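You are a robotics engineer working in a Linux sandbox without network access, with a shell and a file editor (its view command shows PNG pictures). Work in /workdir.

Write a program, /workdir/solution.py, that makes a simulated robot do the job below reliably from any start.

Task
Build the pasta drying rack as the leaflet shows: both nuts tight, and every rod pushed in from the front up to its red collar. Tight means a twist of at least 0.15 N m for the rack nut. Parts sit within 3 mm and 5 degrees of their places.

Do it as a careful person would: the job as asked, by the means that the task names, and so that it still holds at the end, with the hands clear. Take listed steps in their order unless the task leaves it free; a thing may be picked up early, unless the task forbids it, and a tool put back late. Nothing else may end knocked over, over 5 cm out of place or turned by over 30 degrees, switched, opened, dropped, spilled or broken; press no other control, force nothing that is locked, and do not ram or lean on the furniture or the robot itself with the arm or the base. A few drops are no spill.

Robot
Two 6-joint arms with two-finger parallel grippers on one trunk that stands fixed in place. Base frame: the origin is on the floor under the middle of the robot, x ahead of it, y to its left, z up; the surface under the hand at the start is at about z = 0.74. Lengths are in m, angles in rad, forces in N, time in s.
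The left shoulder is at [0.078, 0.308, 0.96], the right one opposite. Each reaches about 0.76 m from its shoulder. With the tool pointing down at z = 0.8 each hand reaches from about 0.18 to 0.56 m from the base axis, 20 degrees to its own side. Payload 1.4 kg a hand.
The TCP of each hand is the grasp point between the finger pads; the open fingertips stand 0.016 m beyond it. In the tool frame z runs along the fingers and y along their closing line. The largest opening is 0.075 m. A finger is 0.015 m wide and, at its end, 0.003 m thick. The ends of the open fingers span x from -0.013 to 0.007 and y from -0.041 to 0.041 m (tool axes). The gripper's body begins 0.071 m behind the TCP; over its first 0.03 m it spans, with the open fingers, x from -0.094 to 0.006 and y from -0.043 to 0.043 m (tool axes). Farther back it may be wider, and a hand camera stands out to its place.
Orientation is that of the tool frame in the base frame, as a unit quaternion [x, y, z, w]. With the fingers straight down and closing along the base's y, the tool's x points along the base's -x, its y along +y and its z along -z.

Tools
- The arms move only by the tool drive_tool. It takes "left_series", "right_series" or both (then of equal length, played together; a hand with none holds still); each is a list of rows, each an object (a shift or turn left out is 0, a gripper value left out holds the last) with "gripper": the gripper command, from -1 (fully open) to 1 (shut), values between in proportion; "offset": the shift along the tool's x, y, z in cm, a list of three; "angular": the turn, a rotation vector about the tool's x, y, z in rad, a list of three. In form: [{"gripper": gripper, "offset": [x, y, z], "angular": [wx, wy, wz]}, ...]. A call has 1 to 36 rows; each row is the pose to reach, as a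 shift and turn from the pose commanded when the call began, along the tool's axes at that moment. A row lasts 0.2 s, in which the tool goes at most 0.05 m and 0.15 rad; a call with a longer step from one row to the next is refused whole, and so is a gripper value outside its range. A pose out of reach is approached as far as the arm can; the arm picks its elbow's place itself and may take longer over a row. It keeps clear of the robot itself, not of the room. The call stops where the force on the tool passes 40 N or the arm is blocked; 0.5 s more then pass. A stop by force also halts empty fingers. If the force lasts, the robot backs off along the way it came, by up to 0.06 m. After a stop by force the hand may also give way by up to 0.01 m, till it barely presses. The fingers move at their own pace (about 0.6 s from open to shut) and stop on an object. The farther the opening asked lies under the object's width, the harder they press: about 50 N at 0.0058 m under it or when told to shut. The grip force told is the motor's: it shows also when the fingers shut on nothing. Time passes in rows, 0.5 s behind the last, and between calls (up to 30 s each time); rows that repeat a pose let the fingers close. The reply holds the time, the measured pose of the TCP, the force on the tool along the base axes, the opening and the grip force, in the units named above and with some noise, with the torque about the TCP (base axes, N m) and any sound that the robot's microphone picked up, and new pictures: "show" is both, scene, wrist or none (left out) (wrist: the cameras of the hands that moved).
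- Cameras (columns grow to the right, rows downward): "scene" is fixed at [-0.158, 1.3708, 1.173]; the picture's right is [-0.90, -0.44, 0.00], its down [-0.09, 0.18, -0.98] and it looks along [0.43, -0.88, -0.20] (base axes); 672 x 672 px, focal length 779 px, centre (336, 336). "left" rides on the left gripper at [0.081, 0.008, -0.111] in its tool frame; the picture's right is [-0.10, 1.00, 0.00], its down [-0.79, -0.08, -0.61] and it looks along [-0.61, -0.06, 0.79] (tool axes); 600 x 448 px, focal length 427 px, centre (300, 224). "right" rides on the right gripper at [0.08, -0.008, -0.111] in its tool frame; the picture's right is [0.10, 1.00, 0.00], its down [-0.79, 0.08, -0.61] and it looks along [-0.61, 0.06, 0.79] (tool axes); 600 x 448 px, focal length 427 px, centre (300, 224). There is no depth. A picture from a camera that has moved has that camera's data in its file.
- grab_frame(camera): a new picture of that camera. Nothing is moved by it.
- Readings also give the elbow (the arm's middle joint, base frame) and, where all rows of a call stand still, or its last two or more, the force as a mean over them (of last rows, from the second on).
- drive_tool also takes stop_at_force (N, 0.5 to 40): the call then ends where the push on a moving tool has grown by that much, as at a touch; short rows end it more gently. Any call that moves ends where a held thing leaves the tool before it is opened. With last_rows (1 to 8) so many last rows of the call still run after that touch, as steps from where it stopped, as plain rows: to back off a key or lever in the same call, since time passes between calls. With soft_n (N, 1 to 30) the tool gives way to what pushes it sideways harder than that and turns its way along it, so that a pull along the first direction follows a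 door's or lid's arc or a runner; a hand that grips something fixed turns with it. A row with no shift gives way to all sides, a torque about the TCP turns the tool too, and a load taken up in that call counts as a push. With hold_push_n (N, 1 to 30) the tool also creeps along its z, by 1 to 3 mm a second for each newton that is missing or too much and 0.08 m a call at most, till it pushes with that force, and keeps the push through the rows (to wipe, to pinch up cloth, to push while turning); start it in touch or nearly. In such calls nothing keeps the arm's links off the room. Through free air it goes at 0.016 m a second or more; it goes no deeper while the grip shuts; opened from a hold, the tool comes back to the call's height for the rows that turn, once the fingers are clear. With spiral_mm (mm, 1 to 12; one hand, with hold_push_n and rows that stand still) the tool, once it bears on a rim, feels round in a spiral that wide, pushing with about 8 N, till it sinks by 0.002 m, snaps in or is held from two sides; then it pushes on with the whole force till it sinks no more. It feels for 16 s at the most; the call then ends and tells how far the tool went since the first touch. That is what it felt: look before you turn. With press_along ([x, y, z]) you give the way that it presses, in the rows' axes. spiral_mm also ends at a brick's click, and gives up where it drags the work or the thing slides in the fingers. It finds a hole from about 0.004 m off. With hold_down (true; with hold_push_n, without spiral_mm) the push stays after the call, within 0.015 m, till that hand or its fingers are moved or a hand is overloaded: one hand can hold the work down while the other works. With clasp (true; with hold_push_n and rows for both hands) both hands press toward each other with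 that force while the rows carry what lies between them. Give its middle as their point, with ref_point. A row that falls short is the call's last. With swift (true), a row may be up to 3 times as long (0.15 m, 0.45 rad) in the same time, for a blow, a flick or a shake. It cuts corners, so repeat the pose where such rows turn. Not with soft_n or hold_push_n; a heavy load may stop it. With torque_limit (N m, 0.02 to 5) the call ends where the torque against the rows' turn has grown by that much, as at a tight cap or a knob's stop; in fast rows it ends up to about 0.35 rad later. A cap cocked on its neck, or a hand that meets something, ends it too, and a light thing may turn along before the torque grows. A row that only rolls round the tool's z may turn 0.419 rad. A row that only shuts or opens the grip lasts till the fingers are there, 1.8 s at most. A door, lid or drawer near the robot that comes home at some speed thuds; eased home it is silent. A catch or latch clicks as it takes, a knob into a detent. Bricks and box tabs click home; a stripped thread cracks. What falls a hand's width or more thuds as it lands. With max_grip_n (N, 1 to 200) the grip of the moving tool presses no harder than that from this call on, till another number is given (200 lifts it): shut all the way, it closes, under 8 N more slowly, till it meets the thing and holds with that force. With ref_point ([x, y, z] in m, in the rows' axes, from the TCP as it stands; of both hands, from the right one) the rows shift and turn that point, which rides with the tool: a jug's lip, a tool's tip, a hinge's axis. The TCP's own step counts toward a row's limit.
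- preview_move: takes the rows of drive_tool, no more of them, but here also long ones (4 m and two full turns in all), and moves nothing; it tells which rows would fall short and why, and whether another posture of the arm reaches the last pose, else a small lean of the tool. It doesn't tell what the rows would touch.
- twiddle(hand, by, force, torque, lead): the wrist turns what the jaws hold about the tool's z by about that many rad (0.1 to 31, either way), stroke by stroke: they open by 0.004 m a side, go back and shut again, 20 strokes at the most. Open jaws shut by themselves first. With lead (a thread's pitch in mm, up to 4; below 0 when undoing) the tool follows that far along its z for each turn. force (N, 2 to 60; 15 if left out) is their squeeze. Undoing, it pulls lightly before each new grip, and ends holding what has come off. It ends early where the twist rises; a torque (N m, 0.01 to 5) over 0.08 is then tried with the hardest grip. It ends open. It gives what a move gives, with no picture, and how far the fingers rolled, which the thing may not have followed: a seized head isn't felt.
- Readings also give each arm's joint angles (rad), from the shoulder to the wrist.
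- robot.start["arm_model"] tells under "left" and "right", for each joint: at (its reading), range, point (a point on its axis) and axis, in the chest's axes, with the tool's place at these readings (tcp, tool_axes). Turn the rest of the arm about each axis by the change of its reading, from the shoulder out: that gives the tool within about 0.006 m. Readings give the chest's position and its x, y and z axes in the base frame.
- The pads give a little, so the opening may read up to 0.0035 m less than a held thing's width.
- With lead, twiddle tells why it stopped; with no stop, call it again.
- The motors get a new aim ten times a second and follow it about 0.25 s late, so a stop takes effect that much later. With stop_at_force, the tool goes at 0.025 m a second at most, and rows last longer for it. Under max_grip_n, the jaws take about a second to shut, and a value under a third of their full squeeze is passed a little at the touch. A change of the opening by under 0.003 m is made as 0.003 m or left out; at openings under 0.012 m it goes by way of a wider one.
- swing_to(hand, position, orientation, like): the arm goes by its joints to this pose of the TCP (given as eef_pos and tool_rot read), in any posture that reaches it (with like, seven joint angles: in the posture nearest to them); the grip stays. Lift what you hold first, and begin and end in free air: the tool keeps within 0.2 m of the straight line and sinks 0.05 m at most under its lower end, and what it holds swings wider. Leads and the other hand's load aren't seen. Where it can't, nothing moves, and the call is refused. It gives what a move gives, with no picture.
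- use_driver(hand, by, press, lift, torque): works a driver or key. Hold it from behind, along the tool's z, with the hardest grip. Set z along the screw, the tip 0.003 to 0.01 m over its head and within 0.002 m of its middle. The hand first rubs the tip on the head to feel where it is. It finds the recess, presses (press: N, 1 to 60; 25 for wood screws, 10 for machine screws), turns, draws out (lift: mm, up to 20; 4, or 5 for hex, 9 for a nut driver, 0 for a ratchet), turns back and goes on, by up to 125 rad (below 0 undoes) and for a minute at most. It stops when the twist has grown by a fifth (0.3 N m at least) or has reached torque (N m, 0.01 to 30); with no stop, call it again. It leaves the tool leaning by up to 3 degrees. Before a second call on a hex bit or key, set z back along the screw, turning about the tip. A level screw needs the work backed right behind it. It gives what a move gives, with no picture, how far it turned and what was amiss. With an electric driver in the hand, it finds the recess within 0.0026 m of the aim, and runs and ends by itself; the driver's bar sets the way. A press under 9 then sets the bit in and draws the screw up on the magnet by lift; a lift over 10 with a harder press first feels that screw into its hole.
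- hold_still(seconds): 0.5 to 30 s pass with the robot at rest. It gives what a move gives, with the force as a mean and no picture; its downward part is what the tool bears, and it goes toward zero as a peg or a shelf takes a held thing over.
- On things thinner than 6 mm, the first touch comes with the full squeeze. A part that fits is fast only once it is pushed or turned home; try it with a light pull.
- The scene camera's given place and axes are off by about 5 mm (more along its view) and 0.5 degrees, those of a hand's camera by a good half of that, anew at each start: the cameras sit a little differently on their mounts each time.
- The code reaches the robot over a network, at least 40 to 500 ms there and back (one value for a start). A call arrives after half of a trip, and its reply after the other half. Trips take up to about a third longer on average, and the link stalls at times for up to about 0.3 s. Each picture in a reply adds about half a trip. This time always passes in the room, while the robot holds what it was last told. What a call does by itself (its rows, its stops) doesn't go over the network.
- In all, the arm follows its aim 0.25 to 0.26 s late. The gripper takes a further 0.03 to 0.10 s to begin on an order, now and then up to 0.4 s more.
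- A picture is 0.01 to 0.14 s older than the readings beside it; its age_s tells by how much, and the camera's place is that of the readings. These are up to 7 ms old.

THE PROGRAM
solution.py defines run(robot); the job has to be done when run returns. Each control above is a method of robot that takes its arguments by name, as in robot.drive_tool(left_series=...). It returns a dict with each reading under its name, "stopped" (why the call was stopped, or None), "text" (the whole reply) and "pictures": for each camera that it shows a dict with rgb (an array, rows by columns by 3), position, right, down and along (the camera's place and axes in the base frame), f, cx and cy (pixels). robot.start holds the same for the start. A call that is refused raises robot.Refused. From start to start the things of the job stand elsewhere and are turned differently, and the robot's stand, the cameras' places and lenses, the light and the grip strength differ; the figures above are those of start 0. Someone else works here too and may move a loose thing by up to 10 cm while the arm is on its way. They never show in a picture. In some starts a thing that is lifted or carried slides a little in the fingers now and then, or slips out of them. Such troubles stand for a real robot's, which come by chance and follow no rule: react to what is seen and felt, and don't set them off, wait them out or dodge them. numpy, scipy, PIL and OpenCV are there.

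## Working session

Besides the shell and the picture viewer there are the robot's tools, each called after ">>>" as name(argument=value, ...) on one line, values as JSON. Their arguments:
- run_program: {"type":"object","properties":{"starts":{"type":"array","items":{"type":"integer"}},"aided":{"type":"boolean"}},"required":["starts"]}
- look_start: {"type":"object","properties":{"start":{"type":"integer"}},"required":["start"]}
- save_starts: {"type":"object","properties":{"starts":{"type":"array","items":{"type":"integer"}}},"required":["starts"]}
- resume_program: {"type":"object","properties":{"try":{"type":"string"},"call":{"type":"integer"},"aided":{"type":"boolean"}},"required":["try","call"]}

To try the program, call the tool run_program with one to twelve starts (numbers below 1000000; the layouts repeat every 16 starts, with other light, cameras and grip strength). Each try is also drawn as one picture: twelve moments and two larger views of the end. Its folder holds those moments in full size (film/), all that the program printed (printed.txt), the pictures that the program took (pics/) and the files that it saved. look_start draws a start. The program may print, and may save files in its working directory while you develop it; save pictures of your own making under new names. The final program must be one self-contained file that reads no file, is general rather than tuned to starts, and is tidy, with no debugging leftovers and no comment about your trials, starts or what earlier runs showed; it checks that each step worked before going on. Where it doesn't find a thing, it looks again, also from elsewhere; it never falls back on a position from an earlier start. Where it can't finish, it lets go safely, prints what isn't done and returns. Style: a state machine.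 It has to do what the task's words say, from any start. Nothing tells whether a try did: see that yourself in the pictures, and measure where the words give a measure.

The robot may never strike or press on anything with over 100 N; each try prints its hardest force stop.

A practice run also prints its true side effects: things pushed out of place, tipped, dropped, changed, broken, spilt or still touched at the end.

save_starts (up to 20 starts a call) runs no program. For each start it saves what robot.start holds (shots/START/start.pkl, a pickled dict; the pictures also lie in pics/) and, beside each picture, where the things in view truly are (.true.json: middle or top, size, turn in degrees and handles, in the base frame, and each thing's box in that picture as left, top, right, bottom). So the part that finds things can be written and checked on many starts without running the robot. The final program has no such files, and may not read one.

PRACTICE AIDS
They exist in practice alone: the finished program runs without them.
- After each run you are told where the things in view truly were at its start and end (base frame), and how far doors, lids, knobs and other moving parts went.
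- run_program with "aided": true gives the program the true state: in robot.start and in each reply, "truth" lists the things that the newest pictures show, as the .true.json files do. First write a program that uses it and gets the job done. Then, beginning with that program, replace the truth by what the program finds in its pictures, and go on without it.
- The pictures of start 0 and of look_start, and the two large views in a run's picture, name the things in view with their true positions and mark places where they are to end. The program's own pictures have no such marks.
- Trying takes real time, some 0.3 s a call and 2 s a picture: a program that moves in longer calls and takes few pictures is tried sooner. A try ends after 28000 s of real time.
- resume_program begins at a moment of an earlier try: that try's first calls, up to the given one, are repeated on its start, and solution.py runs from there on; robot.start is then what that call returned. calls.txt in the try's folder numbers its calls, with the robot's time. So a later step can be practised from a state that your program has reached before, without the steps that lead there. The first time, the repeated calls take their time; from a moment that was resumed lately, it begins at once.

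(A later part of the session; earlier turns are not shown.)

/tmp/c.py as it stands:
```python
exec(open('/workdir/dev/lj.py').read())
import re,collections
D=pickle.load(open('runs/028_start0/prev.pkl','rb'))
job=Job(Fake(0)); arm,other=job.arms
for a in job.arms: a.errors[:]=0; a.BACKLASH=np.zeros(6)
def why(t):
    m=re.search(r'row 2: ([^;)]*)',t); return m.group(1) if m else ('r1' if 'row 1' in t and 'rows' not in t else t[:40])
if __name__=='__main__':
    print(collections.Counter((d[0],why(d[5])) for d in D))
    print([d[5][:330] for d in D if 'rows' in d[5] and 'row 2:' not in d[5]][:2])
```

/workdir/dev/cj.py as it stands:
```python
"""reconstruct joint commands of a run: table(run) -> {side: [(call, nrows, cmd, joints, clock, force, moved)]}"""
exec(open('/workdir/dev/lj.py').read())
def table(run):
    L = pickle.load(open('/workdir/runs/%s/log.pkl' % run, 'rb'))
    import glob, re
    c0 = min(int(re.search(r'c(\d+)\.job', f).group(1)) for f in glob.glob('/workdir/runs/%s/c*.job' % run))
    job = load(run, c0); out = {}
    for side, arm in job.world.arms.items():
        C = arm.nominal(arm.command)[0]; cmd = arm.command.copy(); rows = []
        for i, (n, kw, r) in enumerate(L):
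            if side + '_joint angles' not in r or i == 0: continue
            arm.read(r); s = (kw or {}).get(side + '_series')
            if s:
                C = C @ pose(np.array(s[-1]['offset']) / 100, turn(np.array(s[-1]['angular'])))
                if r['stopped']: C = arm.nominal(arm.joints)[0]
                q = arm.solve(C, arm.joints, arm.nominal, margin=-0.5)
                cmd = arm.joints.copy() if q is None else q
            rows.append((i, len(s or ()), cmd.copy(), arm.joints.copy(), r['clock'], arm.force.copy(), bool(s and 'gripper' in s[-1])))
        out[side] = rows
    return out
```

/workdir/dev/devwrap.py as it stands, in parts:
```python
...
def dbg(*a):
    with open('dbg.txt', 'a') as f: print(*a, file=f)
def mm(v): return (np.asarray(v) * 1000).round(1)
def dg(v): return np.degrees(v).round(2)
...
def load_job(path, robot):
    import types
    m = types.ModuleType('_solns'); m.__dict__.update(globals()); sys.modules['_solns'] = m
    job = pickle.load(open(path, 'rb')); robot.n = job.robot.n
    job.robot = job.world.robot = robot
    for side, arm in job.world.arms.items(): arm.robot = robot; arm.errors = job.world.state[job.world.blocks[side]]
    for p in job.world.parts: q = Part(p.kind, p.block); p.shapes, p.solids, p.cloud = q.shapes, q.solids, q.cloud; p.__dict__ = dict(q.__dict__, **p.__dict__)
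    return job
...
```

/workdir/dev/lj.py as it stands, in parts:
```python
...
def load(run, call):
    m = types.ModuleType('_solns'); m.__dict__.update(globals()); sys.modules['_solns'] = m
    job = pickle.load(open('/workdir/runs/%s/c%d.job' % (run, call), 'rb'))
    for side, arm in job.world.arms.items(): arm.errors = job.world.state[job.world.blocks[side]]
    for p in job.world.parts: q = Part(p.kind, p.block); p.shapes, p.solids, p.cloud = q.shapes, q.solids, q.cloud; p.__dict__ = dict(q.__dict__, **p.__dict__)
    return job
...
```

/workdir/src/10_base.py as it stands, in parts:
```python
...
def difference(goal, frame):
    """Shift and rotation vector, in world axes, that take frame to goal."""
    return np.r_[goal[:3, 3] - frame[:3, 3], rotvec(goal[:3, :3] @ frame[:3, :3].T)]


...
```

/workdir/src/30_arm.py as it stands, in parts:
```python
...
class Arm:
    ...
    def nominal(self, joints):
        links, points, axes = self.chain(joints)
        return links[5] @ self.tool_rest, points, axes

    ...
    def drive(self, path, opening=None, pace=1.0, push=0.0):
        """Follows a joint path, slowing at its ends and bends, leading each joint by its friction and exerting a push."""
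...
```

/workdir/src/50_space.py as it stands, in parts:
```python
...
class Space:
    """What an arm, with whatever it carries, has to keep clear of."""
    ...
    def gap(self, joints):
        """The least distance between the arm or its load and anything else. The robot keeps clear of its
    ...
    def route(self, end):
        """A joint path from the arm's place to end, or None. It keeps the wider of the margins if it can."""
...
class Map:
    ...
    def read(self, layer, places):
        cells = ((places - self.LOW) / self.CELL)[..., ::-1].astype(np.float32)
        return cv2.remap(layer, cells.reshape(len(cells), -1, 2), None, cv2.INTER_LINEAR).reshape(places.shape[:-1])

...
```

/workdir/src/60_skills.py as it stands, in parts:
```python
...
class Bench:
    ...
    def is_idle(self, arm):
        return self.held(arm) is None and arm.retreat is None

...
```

View /tmp/cj.png

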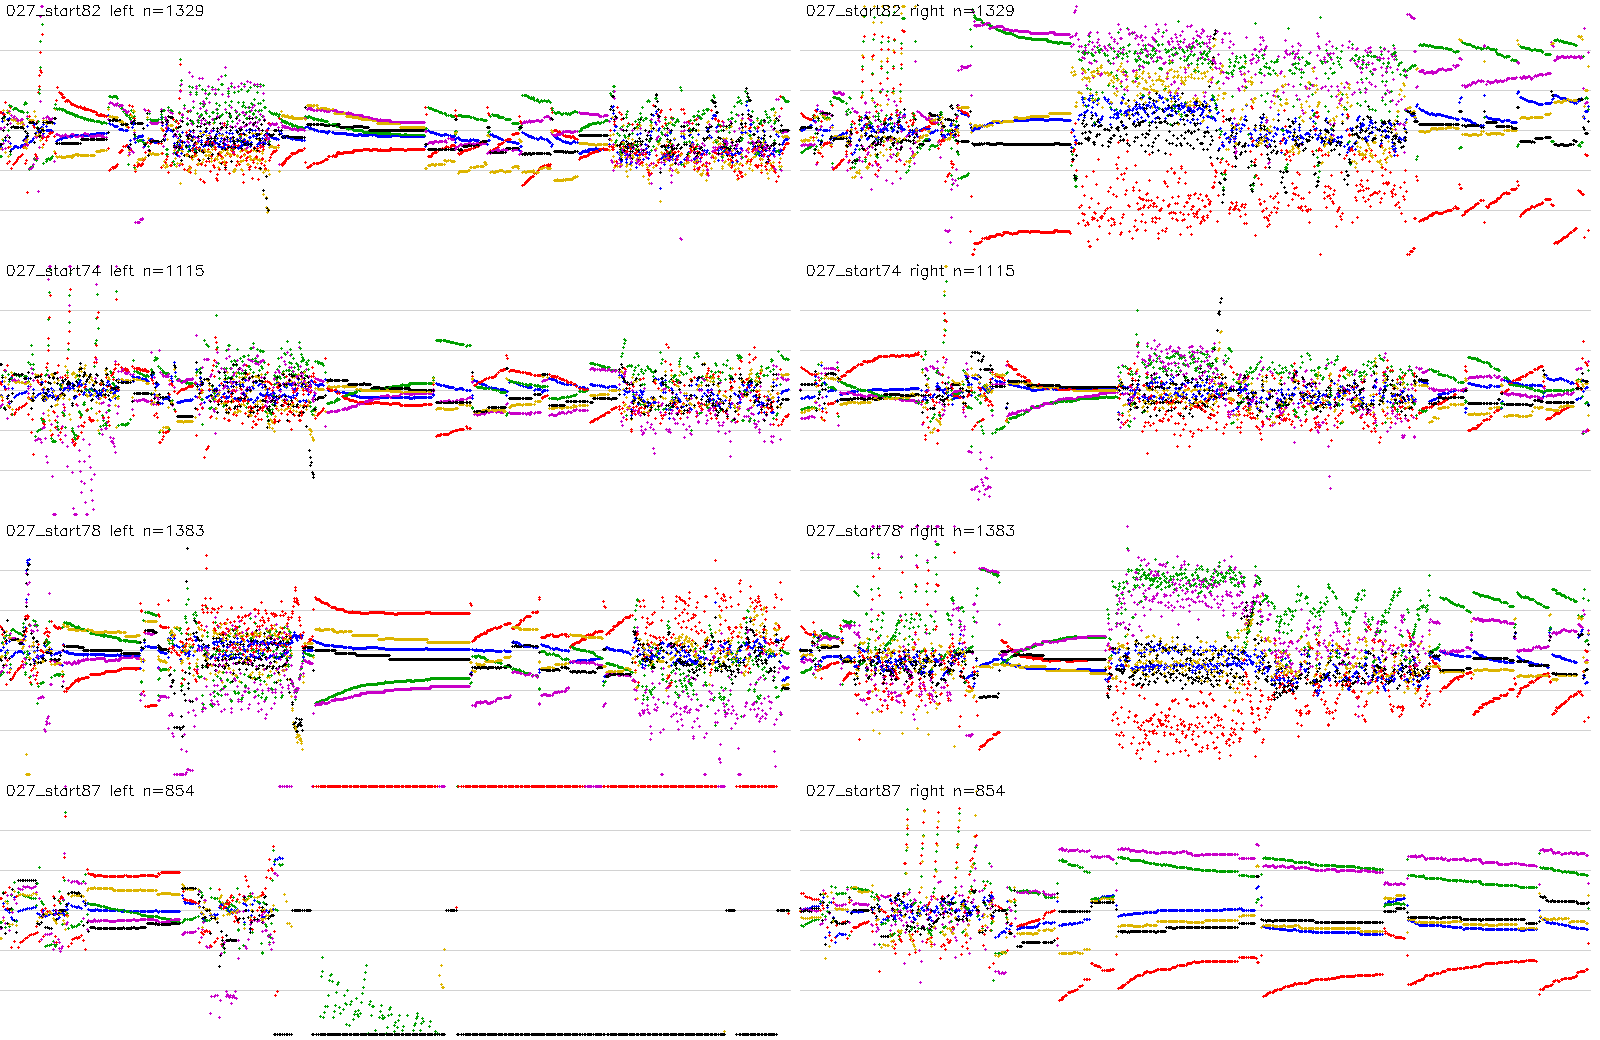

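```bash
cd /workdir; for r in runs/027_* runs/025_*; do echo $r $(grep -c "\[call" $r/dbg.txt) $(grep "\[call" $r/dbg.txt | sed -E 's/.*\[call ([0-9]+) .*stopped=(.{0,60}).*/\1/' | head -12 | tr '\n' ' '); done; cat runs/027_*/dbg.txt | grep "\[call" | sed -E 's/.*stopped=//; s/[0-9]+(\.[0-9]+)?/N/g' | cut -c1-200 | sort | uniq -c | sort -rn | head; cat > /tmp/a.py <<'EOF'
exec(open('/workdir/dev/cj.py').read())
run, side, a, b = sys.argv[1], sys.argv[2], int(sys.argv[3]), int(sys.argv[4])
T = table(run)[side]; job = load(run, 0); arm = job.world.arms[side]
for k, (i, n, c, j, t, f, g) in enumerate(T):
    if a <= i <= b:
        d = difference(arm.nominal(c)[0], arm.nominal(j)[0])
        print(i, n, 't %.1f' % t, 'dj', mm(j - T[k-1][3]), 'c-j', mm(c - j), mm(d[:3]), f, 'G' if g else '')
EOF
python3 /tmp/a.py 027_start82 right 252 266
```

```text
runs/027_start74 0
runs/027_start75 1 150
runs/027_start76 0
runs/027_start77 0
runs/027_start78 1 88
runs/027_start79 0
runs/027_start80 0
runs/027_start81 0
runs/027_start82 2 258 260
runs/027_start83 0
runs/027_start85 0
runs/027_start87 0
runs/025_start64 0
runs/025_start65 0
runs/025_start66 0
runs/025_start67 0
runs/025_start68 0
runs/025_start69 0
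runs/025_start70 0
runs/025_start71 0
runs/025_start72 0
runs/025_start73 0
      3 stopped in row N (right hand): the arm was blocked; the commanded pose is now the measured one |  | []
      1 stopped in row N (left hand): the arm was blocked; the commanded pose is now the measured one |  | []
252 0 t 715.4 dj [ 0.  -0.8 -0.2 -0.5  0.5  0.1] c-j [ -2.   -0.1 -21.8 -50.1  -5.    5.9] [ 1.4  1.3 20.9] [-2.9 -1.7 -0.4] 
254 4 t 717.7 dj [  6.7  37.5  11.2 -43.   -1.3  14. ] c-j [  2.9  -0.2  -1.7 -56.3  -3.6  12.3] [-2.2  0.5 14.5] [ 0.4 -0.2  1. ] 
255 2 t 718.9 dj [  2.   10.3  -0.4 -20.4   4.7  -3.1] c-j [  2.5  -9.2 -15.8 -43.7   0.7   5.1] [-0.6  1.1 21. ] [-2.1 -3.4 -0.3] 
256 2 t 720.0 dj [-1.  -2.2 -0.8  5.  -3.4  0. ] c-j [  3.5 -22.8 -16.5 -29.7  -2.6  12.9] [-1.8  1.3 25. ] [ 0.8  0.2 -0.4] 
257 2 t 721.1 dj [-2.5 -2.5  1.4  2.9 -0.2  3. ] c-j [ -1.2 -27.2 -18.7 -25.   -2.5  11. ] [-0.1 -0.5 26.8] [ 1.1  1.3 -0.1] 
258 2 t 722.8 dj [-1.3 -5.9  1.  44.4 -0.6 -1.1] c-j [0. 0. 0. 0. 0. 0.] [0. 0. 0.] [0.5 0.9 0.6] 
259 2 t 723.9 dj [ -1.9   6.2  -1.3 -58.4   2.2  -5.9] c-j [ -2.6  -3.9 -17.  -26.9   3.1   5.2] [ 2.1 -0.3 15.1] [-2.4 -2.   0.6] 
260 2 t 725.5 dj [ 1.8 -0.2  0.1 34.9 -0.2  6. ] c-j [0. 0. 0. 0. 0. 0.] [0. 0. 0.] [0.  0.7 0.2] 
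262 3 t 727.7 dj [  1.6  33.2   8.5 -95.8   0.4  -2. ] c-j [  1.7   3.   -0.2 -25.5  -0.2   8.3] [-1.   0.2  4.9] [1.2 0.5 1.8] 
263 2 t 728.9 dj [-0.  -0.6  1.3 60.2  0.   2. ] c-j [ 0.3 -5.1  0.5 -3.3 -1.7 -2.3] [-0.6  0.   2.9] [2.3 1.1 0.7] 
264 2 t 730.0 dj [ -0.6  54.2  12.7 -56.   -0.1   1. ] c-j [  2.2   4.7   6.3 -19.8  -0.4  -5.5] [-1.6 -0.1 -0.2] [0.2 0.2 1.1] 
265 2 t 731.1 dj [   2.7   63.9    3.2 -103.     2.     4. ] c-j [  1.5   7.9  11.8   7.3  -0.7 -10.6] [ -1.8  -0.8 -10.2] [-1.1 -0.1  3.3] 
266 3 t 732.5 dj [ -0.7   0.4  -1.1 -13.8  -0.   -5. ] c-j [  0.6 -11.   -6.9 -27.7   0.7  12.8] [-0.2 -0.1 14.7] [-0.3 -0.2 -0.3] 
```

```bash
cd /workdir; grep ===== runs/027_start82/dbg.txt | head -8; cat dev/xl.py; cat > dev/x14.py <<'EOF'
def dev_main(r):
    job = load_job('/workdir/runs/027_start82/c%d.job' % CALL, r)
    arm = job.world.arms['right']
    def wiggle(tag):
        ds = []
        q0 = arm.joints.copy()
        for s in (1, -1, 1, -1):
            arm.drive([q0 + s * 0.04 * np.array([1, 1, -1, 1, 1, 1])]); ds.append(arm.command - arm.joints)
        dbg(tag, mm(np.mean(ds, 0)))
    wiggle('before')
    for k in range(2):
        rep = r.hold_still(seconds=0.5); arm.read(rep); q = arm.joints.copy()
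        t0 = rep['clock']
        T = arm.nominal(q)[0]
        dbg('nominal vs read', mm(T[:3, 3] - rep['right_eef_pos']), dg((Rotation.from_quat(rep['right_tool_rot']).inv() * Rotation.from_matrix(T[:3, :3])).as_rotvec()))
        rep = r.swing_to(hand='right', position=T[:3, 3].tolist(), orientation=Rotation.from_matrix(T[:3, :3]).as_quat().tolist(), like=rep['right_joint angles'])
        arm.read(rep); arm.command = q
        dbg('swing', rep['clock'] - t0, rep['text'][:200], mm(arm.joints - q), arm.opening)
        wiggle('after')
EOF
grep -n "=====" runs/027_start82/dbg.txt | sed -n 5,6p
```

```text
===== SURVEY call 0 t 0.0
===== SHIFT call 39 t 75.2
===== POST call 39 t 75.2
===== POST call 77 t 173.8
===== RECOVER call 174 t 344.7
===== POST call 179 t 352.4
===== BEAM call 201 t 397.2
===== RECOVER call 201 t 397.2

def aim_camera(arm, target, azimuth, elevation, distance, below=10):
    """tool pose that puts the camera at azimuth/elevation (deg) from target"""
    way = np.array([np.cos(azimuth * DEG) * np.cos(elevation * DEG), np.sin(azimuth * DEG) * np.cos(elevation * DEG), np.sin(elevation * DEG)])
    axes = hand_axes(azimuth * DEG + np.pi, (90 - elevation + below - 37.7) * DEG)
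    return pose(np.array(target) + distance * way - axes @ arm.camera_seat()[:3, 3], axes)
def watch(job, arm, target, azimuth, elevation=20, distance=0.22, below=10):
    best = None
    for da in (0, -10, 10, -20, 20, -35, 35, -50, 50):
        for de in (0, 10, -10, 20):
            for dd in (0, 0.04, 0.08, 0.13):
                q = arm.solve(aim_camera(arm, target, azimuth + da, elevation + de, distance + dd, below))
                cost = abs(da) / 20 + abs(de) / 15 + dd / 0.04
                if q is not None and (best is None or cost < best[0]) and Space(job.world, arm).gap(q) > 0.02: best = cost, q, (da, de, dd)
    dbg('watch', best and best[2])
    job.go(arm, best[1]); return job.world.look(arm.side)
def hold(job, arm, part, spread=(0.001, 0.001, 0.001, 0.02, 0.02, 0.02)):
    job.world.put(part, job.world.where(part), np.array(spread), arm)
def tr(job, name):
    for t in job.robot.last.get('truth', []):
        if name in t['name']: dbg('   T', {k: v for k, v in t.items() if k not in ('box', 'size')})
def st(arm, tag=''):
    T = arm.tool(); dbg(tag, 'c%d' % arm.robot.n, arm.side, 'tcp', mm(T[:3, 3]), 'lag', mm(arm.command - arm.joints), 'F', arm.force, 'T', arm.torque, 'open', mm(arm.opening))
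def auto_job(robot):
    import glob
    for f in sorted(glob.glob('/workdir/runs/*/c*.job'), reverse=True):
        if f < '/workdir/runs/012': break
        n = os.path.basename(f)[1:-4]
        for l in open(os.path.dirname(f) + '/calls.txt'):
            w = l.split()
            if w and w[0] == n and abs(float(w[1]) - robot.start['clock']) < 0.06:
                job = load_job(f, robot)
                if all(np.abs(np.array(robot.start[a.side + '_joint angles'])[a.live] - a.joints).max() < 0.01 for a in job.arms):
                    dbg('loaded', f); return job
    raise Exception('no job for clock %s' % robot.start['clock'])
def resume_main(robot):
    job = auto_job(robot)
    job.run(job._state)
162:===== RECOVER call 174 t 344.7
167:===== POST call 179 t 352.4
```

```bash
cd /workdir; grep -E "=====|!!!!!" runs/027_start82/dbg.txt | sed -n 4,20p; sed -n 95,166p runs/027_start82/dbg.txt | cut -c1-170 | grep -v "pic \|held"
```

```text
===== POST call 77 t 173.8
!!!!! SETBACK POST the post does not go into its place call 174
===== RECOVER call 174 t 344.7
===== POST call 179 t 352.4
===== BEAM call 201 t 397.2
!!!!! SETBACK BEAM the left arm finds no way to a pose call 201
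===== RECOVER call 201 t 397.2
===== BEAM call 204 t 431.8
!!!!! SETBACK BEAM the left arm finds no way to a pose call 204
===== RECOVER call 204 t 431.8
===== BEAM call 207 t 464.2
!!!!! SETBACK BEAM the left arm finds no way to a pose call 207
===== RECOVER call 207 t 464.2
===== BEAM call 210 t 495.4
!!!!! SETBACK BEAM the left arm finds no way to a pose call 210
===== RECOVER call 210 t 495.4
===== BEAM call 213 t 527.2
   feed left 16.7 force 0.0 [ 3.7 -1.6  5.1]
   feed left 16.2 force 2.5 [ 5.2 -1.6  7.3]
   feed left 15.4 force 5.0 [ 5.7 -2.   9.3]
   feed left 14.1 force 7.5 [ 0.3 -0.5 11.9]
lowered post [0. 0. 0.] left 13.6 2.3
recovered post [0.9 3.2 5.3] [ 0.84 -0.03  0.02] (52, 58, 71) from (44, 48, 59)
line up post 3.5
line up post 0.5
   feed left 22.8 force 0.0 [ 0.6 -0.9  0.5]
   feed left 22.4 force 0.0 [4.  0.5 4.9]
   feed left 21.6 force 2.5 [ 3.2 -1.2  7.7]
   feed left 21.0 force 5.0 [ 4.3 -0.3 10.2]
   feed left 20.0 force 7.5 [ 3.  -0.7 11.2]
lowered post [0. 0. 0.] left 19.1 1.6
line up post 0.6
   feed left 23.2 force 0.0 [-4.  -0.3 -2.1]
   feed left 22.7 force 0.0 [ 0.7 -0.8  3.6]
   feed left 21.9 force 2.5 [-1.3 -0.7  4.9]
   feed left 21.1 force 5.0 [-0.9 -0.9  8.4]
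   feed left 20.2 force 7.5 [ 3.  -1.1 11.7]
lowered post [1.8 0.  0. ] left 19.5 2.5
line up post 0.1
   feed left 23.3 force 0.0 [-0.7  0.4  0.6]
   feed left 22.9 force 0.0 [ 4.3 -0.6  4. ]
   feed left 22.4 force 2.5 [ 5.7 -0.9  7.5]
   feed left 21.4 force 5.0 [ 2.2 -1.   8.8]
   feed left 20.5 force 7.5 [ 1.8 -0.4 11.2]
lowered post [-1.8 -0.  -0. ] left 19.4 2.4
line up post 0.7
   feed left 23.8 force 0.0 [ 5.7 -0.5  3.7]
   feed left 23.5 force 0.0 [ 4.4 -0.1  4.8]
   feed left 22.4 force 2.5 [ 2.5 -0.9  7.3]
   feed left 21.5 force 5.0 [ 0.7 -0.2  8.5]
   feed left 20.8 force 7.5 [ 1.4 -0.3 10.8]
lowered post [0.  1.8 0. ] left 20.1 2.0
line up post 1.0
   feed left 23.2 force 0.0 [-5.9 -0.5 -2.4]
   feed left 22.8 force 0.0 [ 3.7 -0.4  5.4]
   feed left 21.9 force 2.5 [-0.7 -1.2  5.5]
   feed left 21.2 force 5.0 [ 2.4 -0.4  9.5]
   feed left 20.3 force 7.5 [-0.7 -0.9 10.8]
lowered post [-0.  -1.8 -0. ] left 19.2 3.7
!!!!! SETBACK POST the post does not go into its place call 174
===== RECOVER call 174 t 344.7
```

```bash
cd /workdir; cat > /tmp/a.py <<'EOF'
exec(open('/workdir/dev/lj.py').read())
job = load('027_start82', 201)
for arm in job.arms:
    sp = Space(job.world, arm, opening=0.075)
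    print(arm.side, arm.joints, job.is_idle(arm), sp.gap(arm.joints), sp.gap(job.homes[arm]), sp.route(job.homes[arm]) is not None)
EOF
python3 /tmp/a.py; grep -E "===== NUT" runs/027_start82/dbg.txt | head -1; C=$(grep -E "===== NUT" runs/027_start82/dbg.txt | head -1 | awk '{print $4}'); echo "CALL = $C" > /tmp/c.py; dev/build.sh dev dev/hooks.py dev/xl.py /tmp/c.py dev/x14.py; cat src/50_space.py
```

```text
left [1.1177 0.942  1.2634 0.4975 2.3322 0.9428] True 0.020409003524729234 0.03 True
right [ 0.0835  0.3452  1.5526  1.0636  0.7523 -1.4222] True 0.01879286712118257 0.03 True
===== NUT call 271 t 736.2
2585 solution.py
# ---------------------------------------------------------------- free space

class Space:
    """What an arm, with whatever it carries, has to keep clear of."""

    def __init__(self, world, arm, ignore=(), carried=None, opening=None, partner_at=None):
        self.arm, self.opening = arm, opening
        if carried is None:
            carried = [(part, part.frame) for part in world.known() if part.parent is arm]
        self.carried = carried
        self.locals = np.array([inverse(solid.frame) for solid in KEEP_OUT])
        self.halves = np.array([solid.half for solid in KEEP_OUT])
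        self.cloud = STAND_CLOUD
        self.partner_hulls = arm.partner.hulls(partner_at)
        self.partner_cloud = np.vstack([apply(frame, hull.skin) for frame, hull in self.partner_hulls])
        for part in world.known():
            if part not in ignore and part not in dict(carried):
                moves = part.parent is arm.partner and partner_at is not None
                self.add(part, self.partner_hulls[-1][0] @ part.frame if moves else world.where(part))
        for part in world.parts:
            if part.frame is None and part.haunts:
                self.add(part, part.last_pose)

    def add(self, part, frame):
        self.locals = np.vstack([self.locals, [inverse(frame @ solid.frame) for solid in part.solids]])
        self.halves = np.vstack([self.halves, [solid.half for solid in part.solids]])
        self.cloud = np.vstack([self.cloud, apply(frame, part.cloud)])

    def gap_of(self, points):
        local = points @ self.locals[:, :3, :3].transpose(0, 2, 1) + self.locals[:, None, :3, 3]
        return min((np.abs(local) - self.halves[:, None]).max(2).min(), points[:, 2].min() - TABLE)

    def in_sight(self, eye, target):
        ray = np.linspace(eye, target + 0.035 * unit(eye - target), 40)
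        return self.gap_of(ray) > 0.004 and all(hull.distance(apply(inverse(frame), ray)) > 0.008
                                                for frame, hull in self.partner_hulls)

    def partner_gap(self, postures):
        return min(hull.distance(apply(inverse(frame), self.partner_cloud))
                   for joints in postures for frame, hull in self.arm.hulls(joints, self.opening))

    def gap(self, joints):
        """The least distance between the arm or its load and anything else. The robot keeps clear of its
        stand by its readings, so the hand has to be clear of it by these as well."""
        hulls = self.arm.hulls(joints, self.opening)
        hand = np.vstack([apply(frame, hull.skin) for frame, hull in hulls[:8] + hulls[-1:]])
        gaps = [self.gap_of(np.vstack([apply(frame, hull.points) for frame, hull in hulls[:8] + hulls[9:]])),
                hulls[8][1].distance(apply(inverse(hulls[8][0]), hand)) + 0.004]
        if hand[:, 0].min() < 0.21:
            as_read = apply(self.arm.nominal(joints)[0] @ inverse(hulls[-1][0]), hand)
            gaps += [solid.distance(apply(inverse(solid.frame), as_read)).min() for solid in ROBOT_STAND]
        for frame, hull in hulls:
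            local = inverse(frame)
            gaps += [hull.distance(apply(local, self.cloud)), hull.distance(apply(local, self.partner_cloud)) - 0.01]
        for part, grip in self.carried:
            frame = hulls[-1][0] @ grip
            points = apply(frame, part.cloud)
            gaps.append(self.gap_of(points))
            gaps += [hull.distance(apply(inverse(link), points)) for link, hull in hulls[8:10]]
            for solid in part.solids:
                local = inverse(frame @ solid.frame)
                gaps += [solid.distance(apply(local, self.cloud)).min(),
                         solid.distance(apply(local, self.partner_cloud)).min() - 0.01]
        return min(gaps)

    @staticmethod
    def straight(start, end, is_free):
        count = int(np.abs(end - start).max() / 0.04) + 2
        path = np.linspace(start, end, count)
        order = sorted(range(1, count), key=lambda i: -(i & -i))
        return list(path[1:]) if all(is_free(path[i]) for i in order) else None

    def route(self, end):
        """A joint path from the arm's place to end, or None. It keeps the wider of the margins if it can."""
        start = self.arm.joints
        ends = [(joints, 0.8 * self.gap(joints) - 0.001) for joints in (start, end)]
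        for margin, growth, tries in ((0.022, 0.05, 150), (0.015, 0.0, 500)) if ends[1][1] > -0.0035 else ():
            path = self.connect(start, end, tries, lambda joints: self.gap(joints) > min(
                [margin] + [gap + growth * norm(joints - other) for other, gap in ends]))
            if path:
                return path
        return None

    def connect(self, start, end, tries, is_free):
        """Grows a tree of postures from either end till the two meet."""
        arm, path = self.arm, self.straight(start, end, is_free)
        if path:
            return path
        random = np.random.default_rng(0)
        trees = [[(start, [])], [(end, [])]]
        for count in range(tries):
            grown, other = trees[count % 2], trees[1 - count % 2]
            joints, way = grown[random.integers(len(grown)) if count > 40 else 0]
            shift = random.normal(0, 0.04, 3) + [-0.03, 0, 0.04]
            step = np.linalg.lstsq(arm.jacobian(joints), np.r_[shift, random.normal(0, 0.1, 3)], rcond=0.05)[0]
            via = np.clip(joints + step * min(1, 0.6 / np.abs(step).max()), *(arm.limits + [0.04, -0.04]).T)
            leg = is_free(via) and self.straight(joints, via, is_free)
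            if not leg:
                continue
            grown.append((via, way + leg))
            goal, back = min(other, key=lambda node: norm(node[0] - via) + 0.02 * len(node[1]))
            bridge = self.straight(via, goal, is_free)
            if bridge:
                path = [grown[0][0]] + way + leg + bridge[:-1] + back[::-1] + [other[0][0]]
                return (path if count % 2 == 0 else path[::-1])[1:]
        return None


# ---------------------------------------------------------------- finding things

class Map:
    """What several pictures agree on, seen from above. Pixels that show one of the known bodies tell nothing."""
    CELL, LOW, SHAPE = 0.0025, np.array([0.12, -0.7]), (280, 560)
    LEVELS = TABLE + np.arange(0.006, 0.27, 0.01)

    def __init__(self, pictures, known=()):
        self.pictures, self.known = pictures, known
        self.cells = (np.moveaxis(np.indices(self.SHAPE), 0, -1) * self.CELL + self.LOW).astype(np.float32)

    def evidence(self, kinds, heights, doubt=0.3):
        """A layer for each height, from -1 (no picture shows one of the materials there) to nearly 1 (many do)."""
        total, count = (np.full((len(heights), *self.SHAPE), prior, np.float32) for prior in (-doubt, doubt))
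        for picture in self.pictures:
            telling = np.ones(picture.depth.shape, np.uint8)
            for body in self.known:
                telling[picture.covered_by(body)[0]] = 0
            weight = cv2.erode(telling, np.ones((5, 5), np.uint8)) * np.float32(0.6 if picture.camera == "scene" else 1)
            vote = 2 * np.max([likeness(picture.image, kind) for kind in kinds], 0) - 1
            layers, to_camera = np.dstack([vote * weight, weight]), inverse(picture.frame).astype(np.float32)
            ground = self.cells @ to_camera[:3, :2].T + to_camera[:3, 3]
            for i, height in enumerate(np.float32(heights)):
                seen = ground + height * to_camera[:3, 2]
                pixels = picture.project(seen)
                votes = picture.sample(pixels, layers) * picture.is_free(pixels, seen[..., 2])[..., None]
                total[i] += votes[..., 0]
                count[i] += votes[..., 1]
        return total / count

    def views(self, places):
        """How many of the hands' pictures show these places on the table."""
        count = np.zeros(len(places))
        for picture, corner in itertools.product(self.pictures, corners((-0.04, -0.04, TABLE), (0.04, 0.04, TABLE))):
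            seen = apply(inverse(picture.frame), np.c_[places, np.zeros(len(places))] + corner)
            count += picture.is_free(picture.project(seen), seen[:, 2]) * (seen[:, 2] < 0.55) / 8
        return count

    def read(self, layer, places):
        cells = ((places - self.LOW) / self.CELL)[..., ::-1].astype(np.float32)
        return cv2.remap(layer, cells.reshape(len(cells), -1, 2), None, cv2.INTER_LINEAR).reshape(places.shape[:-1])

    def spots(self, layer, radius, least):
        """The middles of small patches, best first."""
        smooth = cv2.GaussianBlur(layer, (0, 0), radius / self.CELL / 2)
        peaks = (smooth >= cv2.dilate(smooth, np.ones((11, 11), np.uint8))) & (smooth > least)
        return self.cells[peaks][np.argsort(-smooth[peaks])][:20].astype(float)

    @staticmethod
    def template(length, width):
        """Points on a bar and around it, and their weights."""
        along = np.linspace(-0.47, 0.47, 16) * length
        inside = [(x, y * width) for x in along for y in (-0.35, 0, 0.35)]
        around = [(x, y * (width / 2 + 0.011)) for x in along for y in (-1, 1)]
        around += [(x * (length / 2 + out), y * width) for x in (-1, 1) for out in (0.008, 0.018) for y in (-0.3, 0.3)]
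        return np.array(inside + around), np.r_[[1 / len(inside)] * len(inside), [-1 / len(around)] * len(around)]

    def bar(self, layer, length, width, places=None, ahead=0.0):
        """Score, place and yaw of the best fitting level bar; its middle lies ahead of the place."""
        if places is None:
            places = self.cells[::2, ::2][cv2.blur(layer, (3, 3))[::2, ::2] > 0].astype(float)
        (offsets, weights), best = self.template(length, width), (-1.0, None, None)
        for yaw in np.arange(0, 360 if ahead else 180, 2) * DEG if len(places) else ():
            scores = self.read(layer, places[:30000, None] + (offsets + [ahead, 0]) @ turn(yaw * EZ)[:2, :2].T) @ weights
            if scores.max() > best[0]:
                best = float(scores.max()), places[scores.argmax()], yaw
        return best

    def blobs(self, kind):
        """The middles of small things of a material at any height, best first."""
        volume = np.array([cv2.GaussianBlur(layer, (0, 0), 3) for layer in self.evidence([kind], self.LEVELS)])
        volume -= 0.5 * (self.LEVELS - TABLE)[:, None, None]
        return [np.r_[place, self.LEVELS[np.argmax([self.read(layer, place[None])[0] for layer in volume])]]
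                for place in self.spots(volume.max(0), 0.003, -0.2)[:3]]

    def sticks(self, kinds, length, width):
        """Frames of bars that lie any way at any height, best first. They are found by trying pairs of points."""
        volume, random = self.evidence(kinds, self.LEVELS, 0.7), np.random.default_rng(0)
        low, size = np.r_[self.LOW, self.LEVELS[0]], np.array([self.CELL, self.CELL, self.LEVELS[1] - self.LEVELS[0]])
        offsets, weights = self.template(length, width)

        def best_of(ends):
            middles, ways = ends.mean(1), unit(ends[:, 1] - ends[:, 0])
            sides = unit(cross(EZ + 1e-6 * EX, ways))
            points = middles[:, None] + offsets[:, :1] * ways[:, None] + offsets[:, 1:] * sides[:, None]
            votes = map_coordinates(volume, ((points - low) / size).T[[2, 0, 1]], order=1, mode="nearest").T
            scores = np.maximum(votes, -0.4) @ weights
            scores -= 0.5 * (middles[:, 2] - TABLE) + 50 * np.maximum(0, TABLE + width / 3 - ends[..., 2].min(1))
            best = scores.argmax()
            return scores[best], middles[best] + np.outer([-0.5, 0.5], length * ways[best])

        cells = np.argwhere(volume > 0.15)
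        seeds, sureness, found = low + cells[:, [1, 2, 0]] * size, volume[tuple(cells.T)] ** 4, []
        while len(seeds) > 20 and len(found) < 3:
            first, second = seeds[random.choice(len(seeds), (2, 200000), p=sureness / sureness.sum(dtype=float))]
            apart = np.linalg.norm(second - first, axis=1)
            pairs = np.stack([first, second], 1)[(apart > 0.2 * length) & (apart < length)][:8000]
            if not len(pairs):
                break
            ways = unit(pairs[:, 1] - pairs[:, 0])
            middles = pairs.mean(1) + ways * random.uniform(-0.3, 0.3, (len(pairs), 1)) * length
            score, ends = best_of(middles[:, None] + np.array([[-0.5], [0.5]]) * length * ways[:, None])
            for spread in np.geomspace(0.015, 0.001, 10):
                slides = random.normal(0, 2 * spread, (300, 1, 1)) * unit(ends[1] - ends[0])
                score, ends = best_of(np.vstack([ends[None], ends + slides + random.normal(0, spread, (300, 2, 3))]))
            found.append((-score, along_x(ends.mean(0), ends[1] - ends[0])))
            keep = np.linalg.norm(cross(seeds - ends[0], unit(ends[1] - ends[0])), axis=1) > width + 0.02
            seeds, sureness = seeds[keep], sureness[keep]
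        dbg('sticks', [(round(-float(cost), 2), mm(frame[:3, 3]).tolist(), frame[:3, 0].round(2).tolist()) for cost, frame in ranked(found)])
        return [frame for cost, frame in ranked(found) if cost < -0.25]

    def leads(self, kind):
        """For each thing that may be a stray part of this kind, the poses that the part might have there."""
        def quarters(axis, counts):
            return [pose(rotation=turn(count * np.pi / 2 * axis)) for count in counts]

        if kind == "nut":
            turns = quarters(EY, (0, 2)) + [yaw @ side for yaw in quarters(EZ, np.arange(0, 4, 0.5))
                                            for side in quarters(EY, [1])]
            return [[pose(place) @ way @ pose(-NUT_HEIGHT / 2 * EZ) for way in turns] for place in self.blobs("green")]
        if kind == "post":
            kinds, size = ["lit wood"], (POST_LENGTH + TENON_LENGTH, POST_SIDE)
            turns = [roll @ end @ pose((TENON_LENGTH - POST_LENGTH) / 2 * EZ)
                     for roll in quarters(EX, (0, 0.5)) for end in quarters(EY, (-1, 1))]
        elif kind == "beam":
            kinds, size, turns = ["lit wood"], BEAM_SIZE[:2], quarters(EX, (0, 0.5, 1, 1.5))
        else:
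            kinds, size, turns = ["lit wood", "red"], (2 * ROD_HALF, 1.5 * ROD_RADIUS), quarters(EZ, (0, 2))
        return [[frame @ way for way in turns] for frame in self.sticks(kinds, *size)]
```

>>> resume_program(try="027_start82", call=271, aided=true)

```text
start 82: the program ran to its end; ended at 760 s after 16 calls; force stops 0; side effects: none; picture: runs/029_start82/film.png
truly, at the start (base frame, m): rack base middle [0.447, 0.044, 0.754], turned -91.0 degrees; rack post middle [0.579, 0.178, 0.87], turned -96.0 degrees; rack post middle [0.56, -0.001, 0.87], turned -96.0 degrees; rack beam middle [0.286, 0.026, 0.752], turned -94.0 degrees; drying rod middle [0.472, 0.473, 0.759], turned -98.0 degrees; drying rod middle [0.467, 0.439, 0.759], turned -98.0 degrees; drying rod middle [0.462, 0.406, 0.759], turned -98.0 degrees; drying rod middle [0.458, 0.373, 0.759], turned -98.0 degrees; drying rod middle [0.503, -0.241, 0.759], turned -87.0 degrees; drying rod middle [0.505, -0.274, 0.759], turned -87.0 degrees; drying rod middle [0.506, -0.307, 0.759], turned -87.0 degrees; drying rod middle [0.508, -0.34, 0.759], turned -87.0 degrees; drying rod middle [0.51, -0.375, 0.759], turned -87.0 degrees; rack nut middle [0.326, 0.309, 0.75], turned -125.0 degrees; rack nut middle [0.341, -0.247, 0.75], turned -88.0 degrees; rod cradle middle [0.506, -0.308, 0.75], turned -87.0 degrees
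truly, at the end (base frame, m): rack base middle [0.447, 0.044, 0.754], turned -91.0 degrees; rack post middle [0.45, 0.23, 0.872], turned -91.0 degrees; rack post middle [0.444, -0.143, 0.872], turned 0.0 degrees; rack beam middle [0.448, 0.044, 0.97], turned -91.0 degrees; drying rod middle [0.472, 0.473, 0.759], turned -98.0 degrees; drying rod middle [0.467, 0.439, 0.759], turned -98.0 degrees; drying rod middle [0.462, 0.406, 0.759], turned -98.0 degrees; drying rod middle [0.458, 0.373, 0.759], turned -98.0 degrees; drying rod middle [0.503, -0.241, 0.759], turned -87.0 degrees; drying rod middle [0.505, -0.274, 0.759], turned -87.0 degrees; drying rod middle [0.506, -0.307, 0.759], turned -87.0 degrees; drying rod middle [0.508, -0.34, 0.759], turned -87.0 degrees; drying rod middle [0.51, -0.375, 0.759], turned -87.0 degrees; rack nut middle [0.326, 0.309, 0.75], turned -125.0 degrees; rack nut middle [0.341, -0.247, 0.75], turned -88.0 degrees; rod cradle middle [0.465, 0.423, 0.75], turned -98.0 degrees
```

```bash
cd /workdir; cat runs/029_start82/dbg.txt | cut -c1-400
```

```text
before [-14.1  -6.2  23.5  -4.4 -17.2 -22.6]
nominal vs read [-0. -0.  0.] [-0.04 -0.07  0.01]
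swing 0.8999999999999773 clock: 746.0
left_eef_pos: [0.4106, 0.2895, 1.0238]
left_tool_rot: [0.44, 0.784, -0.251, 0.358]
left_ft_force: [0.3, 0.3, 0.5]
left_ft_torque: [-0.02, -0.01, 0.0]
left_grip_width: 0.0698
left_finger_f [ 1.9  0.7 -0.3  0.4  2.1  0.9] 0.0598
after [-1.5  0.6 -3.3 -2.  -1.3 -2.8]
nominal vs read [-0. -0. -0.] [-0.   -0.03 -0.01]
swing 1.0 clock: 754.2
left_eef_pos: [0.4106, 0.2895, 1.0237]
left_tool_rot: [0.44, 0.784, -0.251, 0.358]
left_ft_force: [0.5, 1.0, 0.4]
left_ft_torque: [0.0, -0.01, 0.0]
left_grip_width: 0.0698
left_finger_for [ 0.5  1.2 -0.1 -0.4  0.2  0.1] 0.0598
after [ -0.2   9.8   0.5 -18.    0.   -1. ]
real s 7 calls 287
```

```bash
cd /workdir; cat > /tmp/b.py <<'EOF'
import pickle, glob, re, collections
C = collections.defaultdict(list)
for f in sorted(glob.glob('/workdir/runs/027_*/log.pkl')):
    L = pickle.load(open(f, 'rb'))
    for i, (n, kw, r) in enumerate(L):
        if n in ('grab_frame', 'start'): continue
        for l in r['text'].split('\n'):
            if not re.match(r'(left|right)_|clock|chest|truth', l) and l.strip():
                C[re.sub(r'-?[0-9]+(\.[0-9]+)?', 'N', l)[:200]].append(f.split('/')[-2][-2:] + ':%d' % i)
for k, v in C.items(): print(len(v), k, v[:14])
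EOF
python3 /tmp/b.py; python3 /tmp/a.py >/dev/null; cat > /tmp/a.py <<'EOF'
exec(open('/workdir/dev/cj.py').read())
run, side, a, b = sys.argv[1], sys.argv[2], int(sys.argv[3]), int(sys.argv[4])
T = table(run)[side]; job = load(run, 0); arm = job.world.arms[side]
for k, (i, n, c, j, t, f, g) in enumerate(T):
    if a <= i <= b and n:
        d = difference(arm.nominal(c)[0], arm.nominal(j)[0])
        print(i, n, 'j', j.round(2), 'c-j', mm(c - j).round(), mm(d[:3]).round(), 'G' if g else '')
EOF
python3 /tmp/a.py 027_start78 left 0 330 | awk 'NR%4==0' | head -40
```

```text
4475 left joints allow a turn about the tool's z of: [N, N] ['74:1', '74:4', '74:6', '74:8', '74:10', '74:12', '74:14', '74:16', '74:18', '74:20', '74:40', '74:41', '74:43', '74:45']
4211 right joints allow a turn about the tool's z of: [N, N] ['74:2', '74:22', '74:24', '74:26', '74:28', '74:30', '74:32', '74:34', '74:36', '74:38', '74:53', '74:55', '74:57', '74:172']
2710 stops so far: N ['75:150', '75:151', '75:152', '75:153', '75:157', '75:158', '75:159', '75:160', '75:161', '75:162', '75:164', '75:166', '75:167', '75:168']
3 stopped in row N (right hand): the arm was blocked; the commanded pose is now the measured one ['75:150', '82:258', '82:260']
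1 stopped in row N (left hand): the arm was blocked; the commanded pose is now the measured one ['78:88']
3 left hand out of reach, approached as far as the arm can: row N (row N: the arm would meet the other arm; short by N m and N rad) ['87:297', '87:303', '87:310']
8 7 j [ 0.03 -0.02  2.18  0.99  1.57 -0.15] c-j [ 7.  6.  7. 10.  7.  9.] [-5. -0. -2.] G
16 10 j [ 0.58 -0.02  1.88  1.13  1.63  0.4 ] c-j [  4.   8. -11.   6.   7.  -4.] [ 1. -1.  1.] G
41 14 j [-0.19  0.71  1.56  0.54  1.63 -0.01] c-j [ 3. 12. -8. -9.  5. 10.] [ 4. -0. -2.] G
45 2 j [-0.16  0.8   1.62  0.37  1.65  0.01] c-j [ 12. -12.  17.  -5.  -6.  16.] [-2. -7.  1.] 
49 2 j [-0.12  0.79  1.64  0.37  1.64  0.04] c-j [  44.   -2.   18.   33. -110.   38.] [-10. -41.  -4.] 
53 6 j [-0.19  0.71  1.57  0.53  1.63 -0.01] c-j [ -4. -13. -16.  13.  -4.  -7.] [ 4.  2. 10.] 
61 4 j [0.29 0.65 1.5  0.01 1.79 0.11] c-j [-1. 12. -8. -6. -1. -7.] [ 2. -0. -3.] 
66 5 j [0.28 0.72 1.29 0.14 1.79 0.11] c-j [  0. -27. -17.  -3.  -7.   2.] [ 4. -2. 24.] 
81 2 j [-0.05  0.15  2.18 -0.17  1.55 -0.02] c-j [ -0.   6.   4. -36.  -1.  -1.] [4. 0. 2.] 
85 2 j [-0.05  0.19  2.21 -0.24  1.55 -0.02] c-j [ -1.   4.   7. -34.  -0.  -1.] [3. 1. 2.] 
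89 3 j [-0.05  0.19  2.22 -0.27  1.55 -0.02] c-j [  0.  -5.  -6. -17.  -1.  -2.] [5. 0. 7.] 
112 6 j [ 0.43  0.51  2.11 -0.14  1.09 -0.45] c-j [  3. -12.   3. -16.  13.  -0.] [ 4. -1.  5.] G
252 28 j [ 0.34  0.62  1.87  0.17  0.9  -0.75] c-j [ -6.  15. -21.  -5. -10.   1.] [ 6. -1.  0.] G
279 12 j [-0.7  -0.06  1.79  1.27  1.52 -0.44] c-j [ -0. -14.  18. -25.  -5.   2.] [ 2.  0. -1.] G
300 6 j [ 0.74  0.07  2.04 -0.46  1.56  0.44] c-j [  6.   9.  -9. -18.   9. -12.] [ 2. -3.  4.] 
307 18 j [ 0.7   0.46  2.08 -0.83  2.55 -1.51] c-j [  3.  12.   0. -77.  12. -39.] [-0. -1.  7.] 
320 2 j [ 0.69  0.51  2.1  -0.92  2.55 -1.52] c-j [  0. -18. -10. -78.  -6. -39.] [ 2. -2. 23.] 
325 2 j [ 0.69  0.52  2.11 -0.93  2.55 -1.53] c-j [ -2.  16.   0. -77.   3. -25.] [1. 0. 4.] 
329 2 j [ 0.7   0.56  2.11 -0.97  2.55 -1.58] c-j [ -4.  32.  11. -60.  -4.  51.] [  0.   2. -11.] 
```

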